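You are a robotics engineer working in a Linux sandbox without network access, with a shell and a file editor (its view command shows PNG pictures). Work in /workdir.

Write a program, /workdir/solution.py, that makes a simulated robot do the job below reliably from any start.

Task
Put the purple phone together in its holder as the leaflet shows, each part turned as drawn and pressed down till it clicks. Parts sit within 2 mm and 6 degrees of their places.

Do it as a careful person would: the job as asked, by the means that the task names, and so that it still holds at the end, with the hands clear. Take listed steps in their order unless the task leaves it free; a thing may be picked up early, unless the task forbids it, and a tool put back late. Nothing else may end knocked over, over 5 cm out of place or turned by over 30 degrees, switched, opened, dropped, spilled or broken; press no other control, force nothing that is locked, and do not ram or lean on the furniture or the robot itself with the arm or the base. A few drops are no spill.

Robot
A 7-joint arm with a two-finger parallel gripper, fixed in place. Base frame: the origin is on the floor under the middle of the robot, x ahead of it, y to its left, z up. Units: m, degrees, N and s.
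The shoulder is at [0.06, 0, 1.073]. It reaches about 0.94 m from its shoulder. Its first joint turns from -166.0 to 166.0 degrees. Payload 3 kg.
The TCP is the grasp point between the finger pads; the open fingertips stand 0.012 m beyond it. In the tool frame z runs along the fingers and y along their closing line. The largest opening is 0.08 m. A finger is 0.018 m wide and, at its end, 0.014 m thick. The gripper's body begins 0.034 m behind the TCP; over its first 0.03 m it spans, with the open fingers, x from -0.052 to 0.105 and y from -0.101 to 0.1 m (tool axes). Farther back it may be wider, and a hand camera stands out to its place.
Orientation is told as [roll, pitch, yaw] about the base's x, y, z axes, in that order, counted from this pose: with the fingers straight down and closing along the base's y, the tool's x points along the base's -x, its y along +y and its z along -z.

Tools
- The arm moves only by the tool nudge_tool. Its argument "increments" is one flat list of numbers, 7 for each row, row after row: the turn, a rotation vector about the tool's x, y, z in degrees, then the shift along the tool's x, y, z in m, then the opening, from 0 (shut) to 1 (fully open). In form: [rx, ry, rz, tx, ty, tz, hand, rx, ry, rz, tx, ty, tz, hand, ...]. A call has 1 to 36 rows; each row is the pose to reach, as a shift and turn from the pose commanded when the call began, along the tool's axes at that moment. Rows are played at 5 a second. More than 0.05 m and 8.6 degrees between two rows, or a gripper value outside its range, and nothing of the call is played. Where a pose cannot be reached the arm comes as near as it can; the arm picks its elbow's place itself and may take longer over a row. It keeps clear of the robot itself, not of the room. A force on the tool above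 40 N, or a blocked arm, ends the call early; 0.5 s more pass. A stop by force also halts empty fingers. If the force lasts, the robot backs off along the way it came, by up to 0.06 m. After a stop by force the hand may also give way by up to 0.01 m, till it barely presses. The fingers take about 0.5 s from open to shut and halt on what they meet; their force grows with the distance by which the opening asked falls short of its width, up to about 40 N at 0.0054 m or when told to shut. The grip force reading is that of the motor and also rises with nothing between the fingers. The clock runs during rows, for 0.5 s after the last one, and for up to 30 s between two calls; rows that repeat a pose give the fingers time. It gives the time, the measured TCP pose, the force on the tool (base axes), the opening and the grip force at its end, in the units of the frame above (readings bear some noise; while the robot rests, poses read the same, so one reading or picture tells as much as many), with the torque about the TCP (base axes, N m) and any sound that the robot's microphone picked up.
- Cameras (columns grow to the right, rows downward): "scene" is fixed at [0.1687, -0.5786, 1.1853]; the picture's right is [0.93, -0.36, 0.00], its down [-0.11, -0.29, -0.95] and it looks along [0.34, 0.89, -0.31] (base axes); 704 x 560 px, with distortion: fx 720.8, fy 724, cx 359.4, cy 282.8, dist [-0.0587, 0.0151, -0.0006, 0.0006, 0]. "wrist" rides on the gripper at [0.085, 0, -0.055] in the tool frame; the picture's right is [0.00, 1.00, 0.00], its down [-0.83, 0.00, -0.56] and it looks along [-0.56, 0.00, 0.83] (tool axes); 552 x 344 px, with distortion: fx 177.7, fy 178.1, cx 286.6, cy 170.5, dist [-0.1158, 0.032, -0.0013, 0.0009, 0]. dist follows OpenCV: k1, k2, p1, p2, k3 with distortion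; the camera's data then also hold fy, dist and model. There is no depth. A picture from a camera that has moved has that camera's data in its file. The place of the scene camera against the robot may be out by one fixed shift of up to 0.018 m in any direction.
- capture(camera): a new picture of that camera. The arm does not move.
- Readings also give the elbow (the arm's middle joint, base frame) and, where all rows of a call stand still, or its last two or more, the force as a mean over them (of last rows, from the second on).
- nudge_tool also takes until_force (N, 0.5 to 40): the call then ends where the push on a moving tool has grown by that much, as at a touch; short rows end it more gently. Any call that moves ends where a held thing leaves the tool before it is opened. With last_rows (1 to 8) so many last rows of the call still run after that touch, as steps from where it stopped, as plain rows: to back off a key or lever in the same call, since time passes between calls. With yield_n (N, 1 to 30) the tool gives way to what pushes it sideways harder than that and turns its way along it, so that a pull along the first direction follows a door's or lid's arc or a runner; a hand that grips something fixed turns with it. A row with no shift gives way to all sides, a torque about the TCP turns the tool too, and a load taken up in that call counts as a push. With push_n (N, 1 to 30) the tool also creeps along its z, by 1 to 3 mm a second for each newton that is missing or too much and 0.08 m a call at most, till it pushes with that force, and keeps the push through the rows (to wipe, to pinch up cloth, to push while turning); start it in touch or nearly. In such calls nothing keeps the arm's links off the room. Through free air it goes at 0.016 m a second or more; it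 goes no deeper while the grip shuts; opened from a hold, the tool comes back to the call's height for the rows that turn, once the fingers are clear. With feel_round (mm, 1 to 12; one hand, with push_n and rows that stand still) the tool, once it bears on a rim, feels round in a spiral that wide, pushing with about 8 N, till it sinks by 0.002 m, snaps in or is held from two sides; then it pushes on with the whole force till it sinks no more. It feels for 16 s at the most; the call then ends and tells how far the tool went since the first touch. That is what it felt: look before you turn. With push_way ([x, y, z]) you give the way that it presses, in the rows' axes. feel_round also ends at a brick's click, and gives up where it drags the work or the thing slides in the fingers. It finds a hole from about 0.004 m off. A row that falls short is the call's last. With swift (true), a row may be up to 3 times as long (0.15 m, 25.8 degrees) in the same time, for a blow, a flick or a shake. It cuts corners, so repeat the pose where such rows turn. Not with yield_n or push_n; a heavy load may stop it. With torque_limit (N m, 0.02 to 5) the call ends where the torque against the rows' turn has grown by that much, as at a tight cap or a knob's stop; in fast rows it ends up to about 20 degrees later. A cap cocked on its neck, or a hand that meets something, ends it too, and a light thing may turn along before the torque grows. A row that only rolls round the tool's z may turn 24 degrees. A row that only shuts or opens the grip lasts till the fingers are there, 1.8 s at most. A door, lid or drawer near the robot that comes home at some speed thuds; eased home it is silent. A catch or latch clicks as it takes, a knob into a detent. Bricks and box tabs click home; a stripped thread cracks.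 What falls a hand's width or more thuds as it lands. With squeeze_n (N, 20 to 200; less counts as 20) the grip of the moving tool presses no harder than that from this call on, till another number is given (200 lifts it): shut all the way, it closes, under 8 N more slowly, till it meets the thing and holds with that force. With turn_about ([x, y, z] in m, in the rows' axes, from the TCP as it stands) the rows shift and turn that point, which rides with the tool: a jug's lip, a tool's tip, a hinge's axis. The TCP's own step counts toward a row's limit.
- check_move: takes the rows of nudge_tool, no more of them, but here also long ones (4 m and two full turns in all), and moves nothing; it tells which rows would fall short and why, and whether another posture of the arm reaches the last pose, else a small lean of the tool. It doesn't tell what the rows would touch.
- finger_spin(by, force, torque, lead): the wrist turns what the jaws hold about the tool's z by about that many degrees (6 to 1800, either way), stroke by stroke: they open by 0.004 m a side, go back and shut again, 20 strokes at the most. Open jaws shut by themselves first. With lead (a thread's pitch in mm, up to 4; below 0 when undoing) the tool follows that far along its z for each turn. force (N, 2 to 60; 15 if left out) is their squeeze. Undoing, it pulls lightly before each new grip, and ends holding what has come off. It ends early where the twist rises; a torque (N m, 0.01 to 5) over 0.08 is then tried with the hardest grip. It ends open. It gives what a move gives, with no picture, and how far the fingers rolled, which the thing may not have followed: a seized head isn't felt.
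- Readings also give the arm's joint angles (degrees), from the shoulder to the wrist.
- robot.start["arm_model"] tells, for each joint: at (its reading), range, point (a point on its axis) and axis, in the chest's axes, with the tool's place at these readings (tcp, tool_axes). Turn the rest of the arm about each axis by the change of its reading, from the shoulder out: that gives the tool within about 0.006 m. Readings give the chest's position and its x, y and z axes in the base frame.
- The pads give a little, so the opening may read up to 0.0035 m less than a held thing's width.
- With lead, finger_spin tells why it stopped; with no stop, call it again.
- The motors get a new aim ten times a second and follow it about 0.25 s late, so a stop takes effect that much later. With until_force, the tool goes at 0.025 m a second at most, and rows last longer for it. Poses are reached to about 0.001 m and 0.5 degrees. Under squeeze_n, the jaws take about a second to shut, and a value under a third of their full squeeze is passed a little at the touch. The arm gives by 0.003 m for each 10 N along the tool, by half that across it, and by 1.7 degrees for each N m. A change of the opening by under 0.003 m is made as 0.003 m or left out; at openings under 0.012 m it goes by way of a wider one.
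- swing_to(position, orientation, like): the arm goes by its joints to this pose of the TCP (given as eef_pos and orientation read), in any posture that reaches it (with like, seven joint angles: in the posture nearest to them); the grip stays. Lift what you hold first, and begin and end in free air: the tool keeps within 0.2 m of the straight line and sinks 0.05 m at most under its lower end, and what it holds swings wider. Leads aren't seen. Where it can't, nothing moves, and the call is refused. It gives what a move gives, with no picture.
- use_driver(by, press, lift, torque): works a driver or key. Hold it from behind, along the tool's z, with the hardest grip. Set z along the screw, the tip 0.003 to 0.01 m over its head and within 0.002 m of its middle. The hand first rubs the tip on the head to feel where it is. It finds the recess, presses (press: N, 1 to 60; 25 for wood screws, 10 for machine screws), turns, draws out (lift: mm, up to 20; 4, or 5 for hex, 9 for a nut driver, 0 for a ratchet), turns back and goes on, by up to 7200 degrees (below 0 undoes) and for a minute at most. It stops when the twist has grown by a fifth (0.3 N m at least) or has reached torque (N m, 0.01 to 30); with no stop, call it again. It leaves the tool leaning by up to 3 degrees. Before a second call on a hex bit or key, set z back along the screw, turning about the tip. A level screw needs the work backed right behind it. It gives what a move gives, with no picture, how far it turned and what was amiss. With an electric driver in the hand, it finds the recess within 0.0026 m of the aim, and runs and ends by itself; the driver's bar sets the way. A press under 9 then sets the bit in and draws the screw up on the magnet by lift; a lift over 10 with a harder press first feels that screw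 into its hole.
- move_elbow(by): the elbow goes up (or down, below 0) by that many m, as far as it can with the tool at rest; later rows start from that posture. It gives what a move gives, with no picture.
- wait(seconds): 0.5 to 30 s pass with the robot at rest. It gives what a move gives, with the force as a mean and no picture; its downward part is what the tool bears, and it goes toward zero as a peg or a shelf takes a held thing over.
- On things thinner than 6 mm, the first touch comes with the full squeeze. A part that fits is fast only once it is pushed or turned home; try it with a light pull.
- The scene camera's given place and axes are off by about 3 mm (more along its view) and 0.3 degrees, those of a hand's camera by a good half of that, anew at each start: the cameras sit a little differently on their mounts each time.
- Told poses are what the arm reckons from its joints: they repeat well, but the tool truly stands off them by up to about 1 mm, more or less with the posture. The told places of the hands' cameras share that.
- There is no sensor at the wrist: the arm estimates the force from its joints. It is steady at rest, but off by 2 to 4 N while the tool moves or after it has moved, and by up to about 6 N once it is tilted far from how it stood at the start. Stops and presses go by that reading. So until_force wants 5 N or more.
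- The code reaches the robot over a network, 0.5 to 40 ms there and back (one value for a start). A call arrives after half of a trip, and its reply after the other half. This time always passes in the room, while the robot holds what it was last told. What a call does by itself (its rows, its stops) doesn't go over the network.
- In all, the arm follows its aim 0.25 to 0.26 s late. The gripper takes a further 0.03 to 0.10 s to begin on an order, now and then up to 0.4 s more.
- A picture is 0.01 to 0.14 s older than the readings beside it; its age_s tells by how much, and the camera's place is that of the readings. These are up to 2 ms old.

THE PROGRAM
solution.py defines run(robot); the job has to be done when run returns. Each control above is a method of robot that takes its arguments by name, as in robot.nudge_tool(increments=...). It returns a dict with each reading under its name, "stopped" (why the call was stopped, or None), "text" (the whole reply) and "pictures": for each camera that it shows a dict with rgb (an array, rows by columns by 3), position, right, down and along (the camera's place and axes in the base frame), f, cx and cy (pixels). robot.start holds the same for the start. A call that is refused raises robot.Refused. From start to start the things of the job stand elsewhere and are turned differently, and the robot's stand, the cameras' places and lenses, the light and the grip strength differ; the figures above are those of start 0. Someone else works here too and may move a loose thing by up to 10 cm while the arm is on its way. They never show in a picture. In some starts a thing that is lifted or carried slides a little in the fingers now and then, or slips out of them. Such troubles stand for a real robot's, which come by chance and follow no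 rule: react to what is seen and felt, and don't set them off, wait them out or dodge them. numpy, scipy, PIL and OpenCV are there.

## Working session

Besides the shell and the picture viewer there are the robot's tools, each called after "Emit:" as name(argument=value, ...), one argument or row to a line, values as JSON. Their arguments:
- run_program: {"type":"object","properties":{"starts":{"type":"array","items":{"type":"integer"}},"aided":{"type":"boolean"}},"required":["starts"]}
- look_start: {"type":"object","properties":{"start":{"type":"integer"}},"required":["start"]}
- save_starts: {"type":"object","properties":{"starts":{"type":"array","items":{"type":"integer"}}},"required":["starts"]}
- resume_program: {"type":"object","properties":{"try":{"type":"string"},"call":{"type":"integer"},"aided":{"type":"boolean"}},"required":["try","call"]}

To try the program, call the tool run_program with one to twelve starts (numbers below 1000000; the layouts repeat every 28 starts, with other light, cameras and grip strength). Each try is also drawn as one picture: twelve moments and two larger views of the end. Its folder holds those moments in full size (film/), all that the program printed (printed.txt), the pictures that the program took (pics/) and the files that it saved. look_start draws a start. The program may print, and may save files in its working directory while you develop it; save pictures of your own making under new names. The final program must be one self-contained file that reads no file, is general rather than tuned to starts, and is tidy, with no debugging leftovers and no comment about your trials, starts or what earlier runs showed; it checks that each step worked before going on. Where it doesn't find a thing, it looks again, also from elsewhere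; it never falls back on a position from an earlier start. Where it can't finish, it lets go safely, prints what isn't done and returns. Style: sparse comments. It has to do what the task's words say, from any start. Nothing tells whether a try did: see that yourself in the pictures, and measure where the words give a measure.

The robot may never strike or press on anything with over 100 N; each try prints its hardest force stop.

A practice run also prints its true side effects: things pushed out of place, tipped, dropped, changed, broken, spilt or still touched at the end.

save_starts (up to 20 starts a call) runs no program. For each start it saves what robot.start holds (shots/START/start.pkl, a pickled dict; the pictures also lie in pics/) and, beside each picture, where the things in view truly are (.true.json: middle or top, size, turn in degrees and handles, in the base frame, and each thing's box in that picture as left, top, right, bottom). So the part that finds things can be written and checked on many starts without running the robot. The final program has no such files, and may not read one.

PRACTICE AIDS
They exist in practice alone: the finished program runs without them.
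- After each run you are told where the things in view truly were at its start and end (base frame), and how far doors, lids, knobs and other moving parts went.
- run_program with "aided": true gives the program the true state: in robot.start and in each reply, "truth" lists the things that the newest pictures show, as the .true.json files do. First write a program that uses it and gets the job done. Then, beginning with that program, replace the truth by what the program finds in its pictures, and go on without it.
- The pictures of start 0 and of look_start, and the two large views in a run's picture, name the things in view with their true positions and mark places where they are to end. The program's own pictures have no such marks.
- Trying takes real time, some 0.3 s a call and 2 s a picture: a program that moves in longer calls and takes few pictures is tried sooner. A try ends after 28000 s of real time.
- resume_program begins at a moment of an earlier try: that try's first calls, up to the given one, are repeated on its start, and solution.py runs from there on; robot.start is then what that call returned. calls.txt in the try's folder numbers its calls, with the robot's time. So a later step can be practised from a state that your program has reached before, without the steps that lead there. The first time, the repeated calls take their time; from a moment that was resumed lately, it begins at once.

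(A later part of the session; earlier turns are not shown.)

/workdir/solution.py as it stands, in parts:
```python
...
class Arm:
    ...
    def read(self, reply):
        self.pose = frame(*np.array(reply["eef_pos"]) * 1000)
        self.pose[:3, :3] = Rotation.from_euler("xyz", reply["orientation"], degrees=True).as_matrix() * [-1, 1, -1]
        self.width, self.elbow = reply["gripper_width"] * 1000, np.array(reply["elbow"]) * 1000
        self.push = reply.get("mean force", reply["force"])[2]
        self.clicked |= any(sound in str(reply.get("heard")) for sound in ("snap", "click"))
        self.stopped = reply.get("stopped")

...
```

View /workdir/tmp/inner.png

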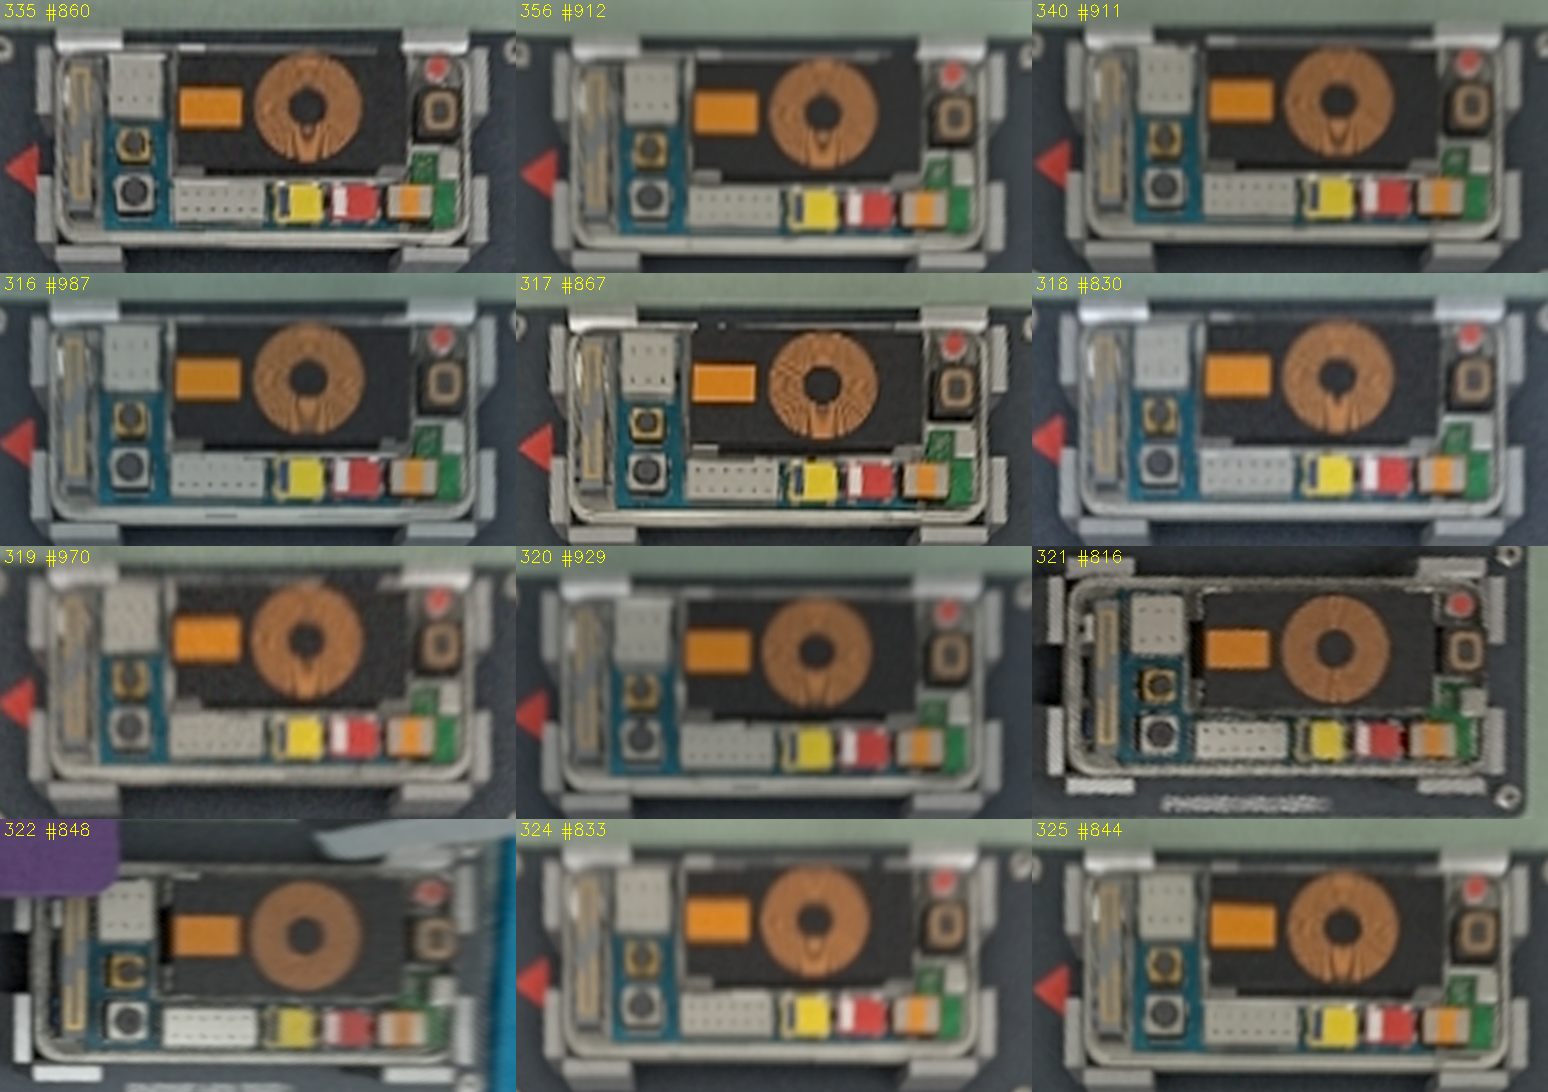

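View /workdir/tmp/sheet.png

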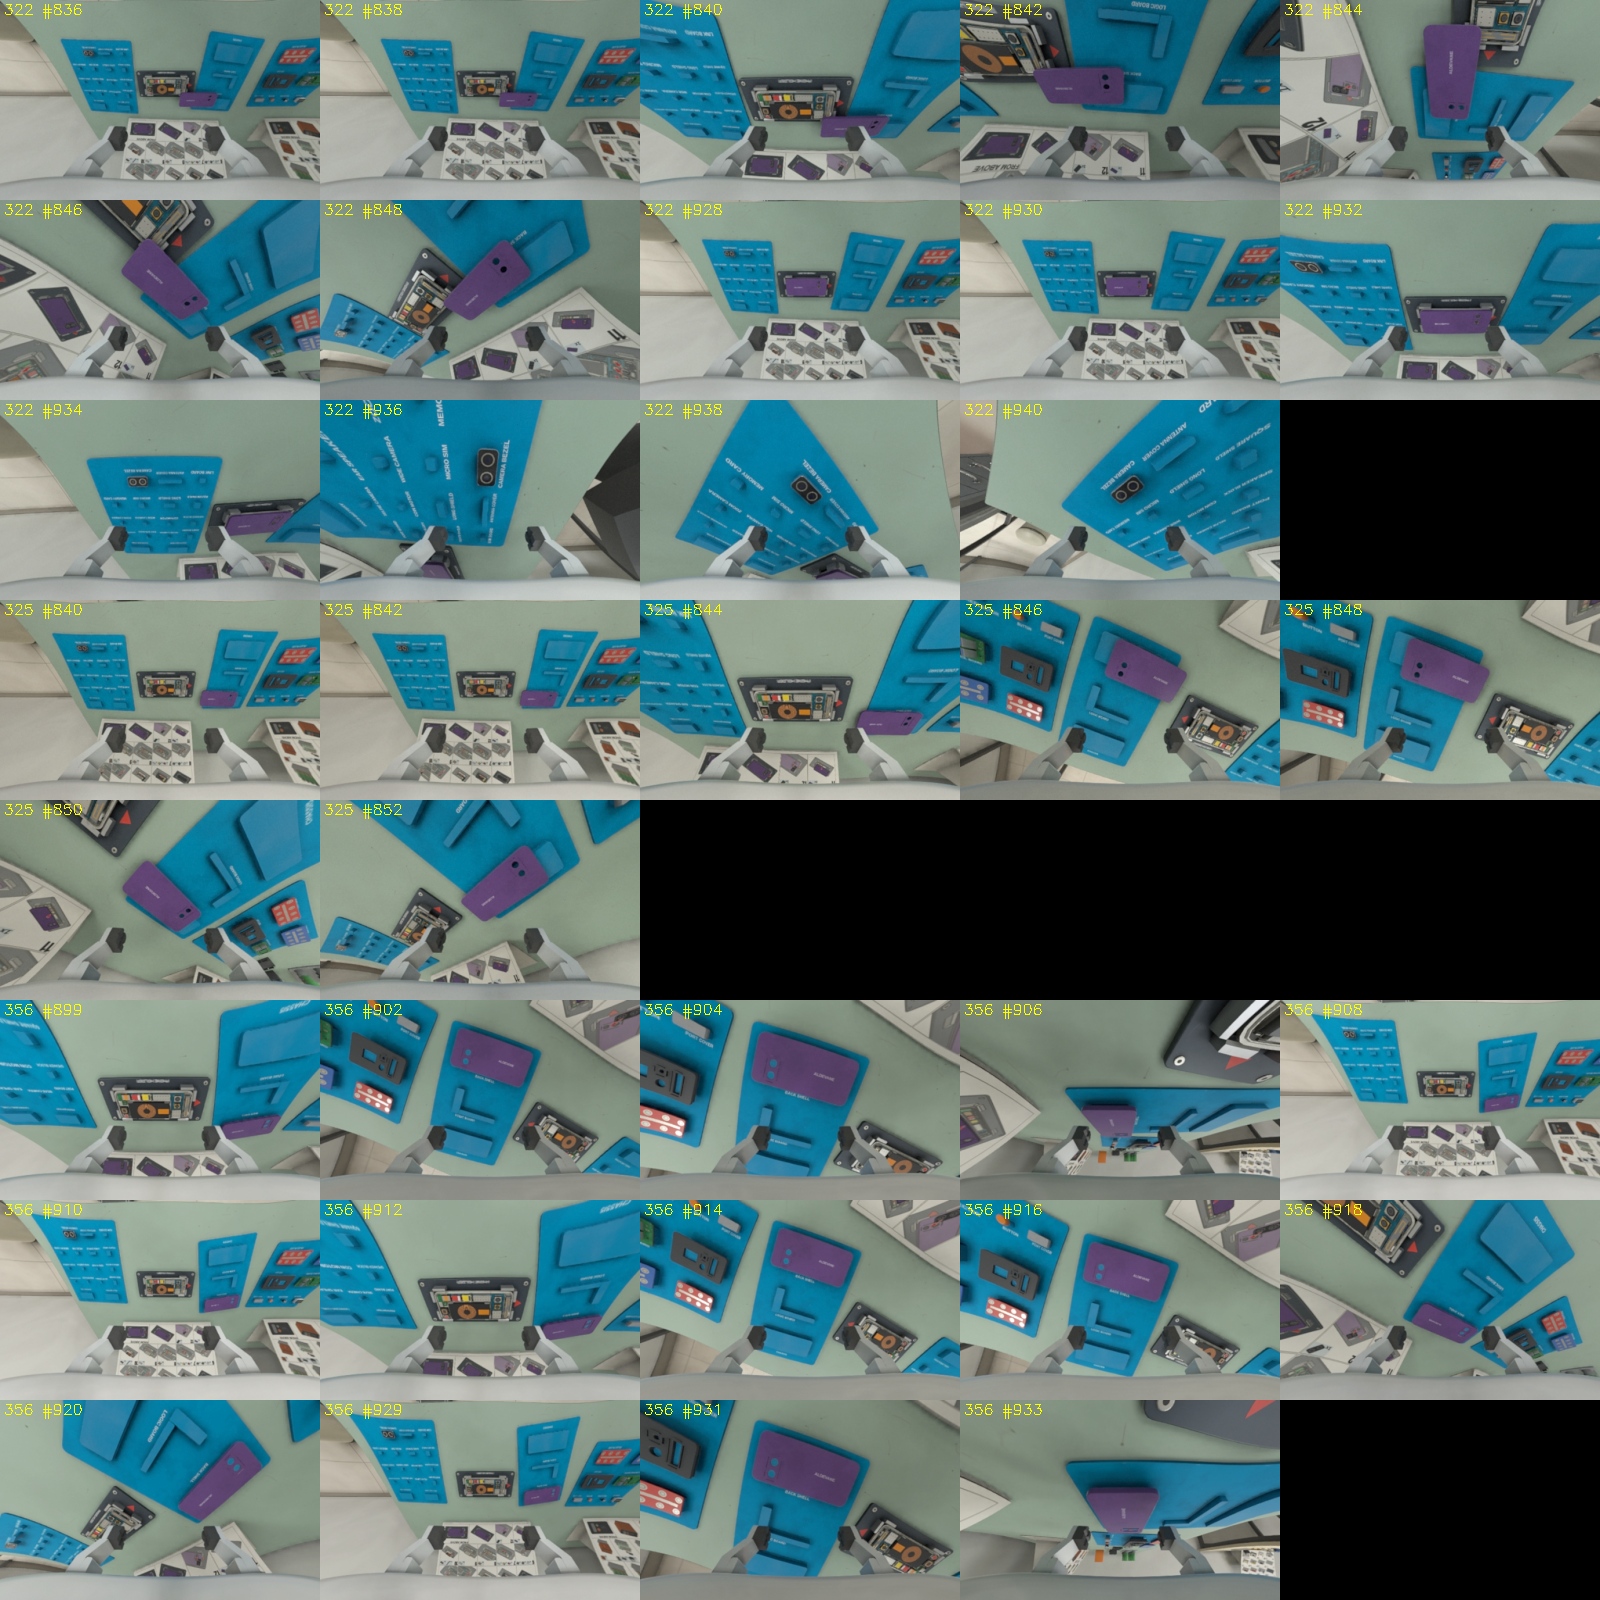

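```bash
cd /workdir && head -12 solution.py; echo ---; grep -nE "open\(|pickle|json|truth|\blog\(.*#|keep\(|print\(|#D|tag=|self\.feat" solution.py; echo "--- comments"; grep -nE "#" solution.py | grep -viE "# -{4}" | cut -c1-170; echo "--- names used once"; python3 - <<'EOF'
import ast, re
src = open('solution.py').read(); tree = ast.parse(src)
names = {n.name for n in ast.walk(tree) if isinstance(n, (ast.FunctionDef, ast.ClassDef))}
names |= {t.id for n in tree.body if isinstance(n, ast.Assign) for t in ast.walk(n) if isinstance(t, ast.Name) and isinstance(t.ctx, ast.Store)}
names |= {(a.asname or a.name) for n in tree.body if isinstance(n, (ast.Import, ast.ImportFrom)) for a in n.names}
print([n for n in sorted(names) if len(re.findall(rf'\b{n}\b', src)) < 2])
EOF
```

```text
"""Puts the purple phone together in its holder. Lengths are in mm, angles in degrees, poses are 4x4 matrices."""
from dataclasses import dataclass, replace
from itertools import product

import cv2
import numpy as np
from scipy.spatial.transform import Rotation


# ---------------------------------------------------------------- geometry

def twist(values):
---
207:    def footprint(self):
1564:            print(f"Stopped: {trouble}. Not fitted: {', '.join(part.name for part in self.left)}.")
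--- comments
60:# A shape is a list of rounded boxes (x, y, length, width, radius, foot, top, colour), lowest first.
159:    rest: tuple     # x, y and turn of its labelled post on the mat
160:    seat: tuple     # x, y and z in the phone, once it is home
161:    grip: tuple     # x, y and z of the fingertips in the part's frame, and the hand's heading
162:    width: float    # between the fingers
163:    floor: float    # z in the phone above which the fingertips clear its neighbours
164:    press: tuple    # x, y and z in the phone of the spot to press, once it is home
165:    tumbled: list = None        # its shape while it does not lie right side up
166:    upright: tuple = (0,) * 6   # its own frame as seen from that shape's
260:FINGER = [(12, 9, 15), (-8, 10, 20), (-20, 11, 31), (-34, 11, 33)]  # z, half width, thickness
673:        highest = np.where(outwards > 0, gaps[..., None], 6).min(1).max(1)  # no side of the middle may hang in the air
717:REACH, FULL_REACH = 695.0, 712.0  # from the shoulder to the wrist, at ease and at most
720:STIFFNESS = 2.1  # N for each mm that the hand is held back
798:        self.last_shut = self.pose  # where the fingers last held or pressed something
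912:CRUISE, CARRY = 20.0, 14.0  # heights of the fingertips in the phone's frame
918:MAT_SHIFT = 36.0               # well within the 5 cm by which a thing may end out of place
919:STEEP = 85                     # the pitch of a hand that lies on its side
920:POST_PITCHES = range(-19, 28)  # those at which it clears the parts on the other posts
921:FOLLOW = 0.7                   # the share of the fingers' way that a dragged part goes along
923:ATTEMPTS, SETBACKS = 60, 14    # for each part
930:    depth: float = 0.0      # how far the fingertips feel their way down beside a stray part
931:    grounded: bool = False  # they will meet the ground there
932:    usual: bool = True      # the part can go into the phone in this grip
937:    tool: np.ndarray        # the hand on the part
938:    spin: np.ndarray        # a turn on the spot, made first
940:    length: float           # how far the way is free
941:    longest: float          # how far the fingers can go before they slide off the part
990:        self.misses = []     # where the fingers have failed to get hold of the part whose turn it is
991:        self.snags = []      # poses of the hand from which they have failed to drag it
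992:        self.tries = 0       # how often they have reached for it off its post
993:        self.perch = None    # the post on which that part should be standing
994:        self.left_at = None  # where else the hand has left it
995:        self.earlier = []    # views of the room as it was before that part was touched
996:        self.edge = None     # a spot on the table's front edge
1253:        if leeway and stretch(tool) > FULL_REACH:  # by its near end, and higher so as to clear the holder's guides
1274:                askew = abs(winding(self.post(part) @ inv(held))) > 135  # it could not go back square on its post
1356:        self.snags.append(drag.tool)  # it only counts if the part is still there afterwards
1394:            if part.is_card and gently:  # right up to the edge that it overhangs
1396:        # A thin part is easily kicked over, so the jaws first stop just short of it.
1446:        if part.mat == "large":  # how deep it sits on that post has to be seen
--- names used once
[]
```

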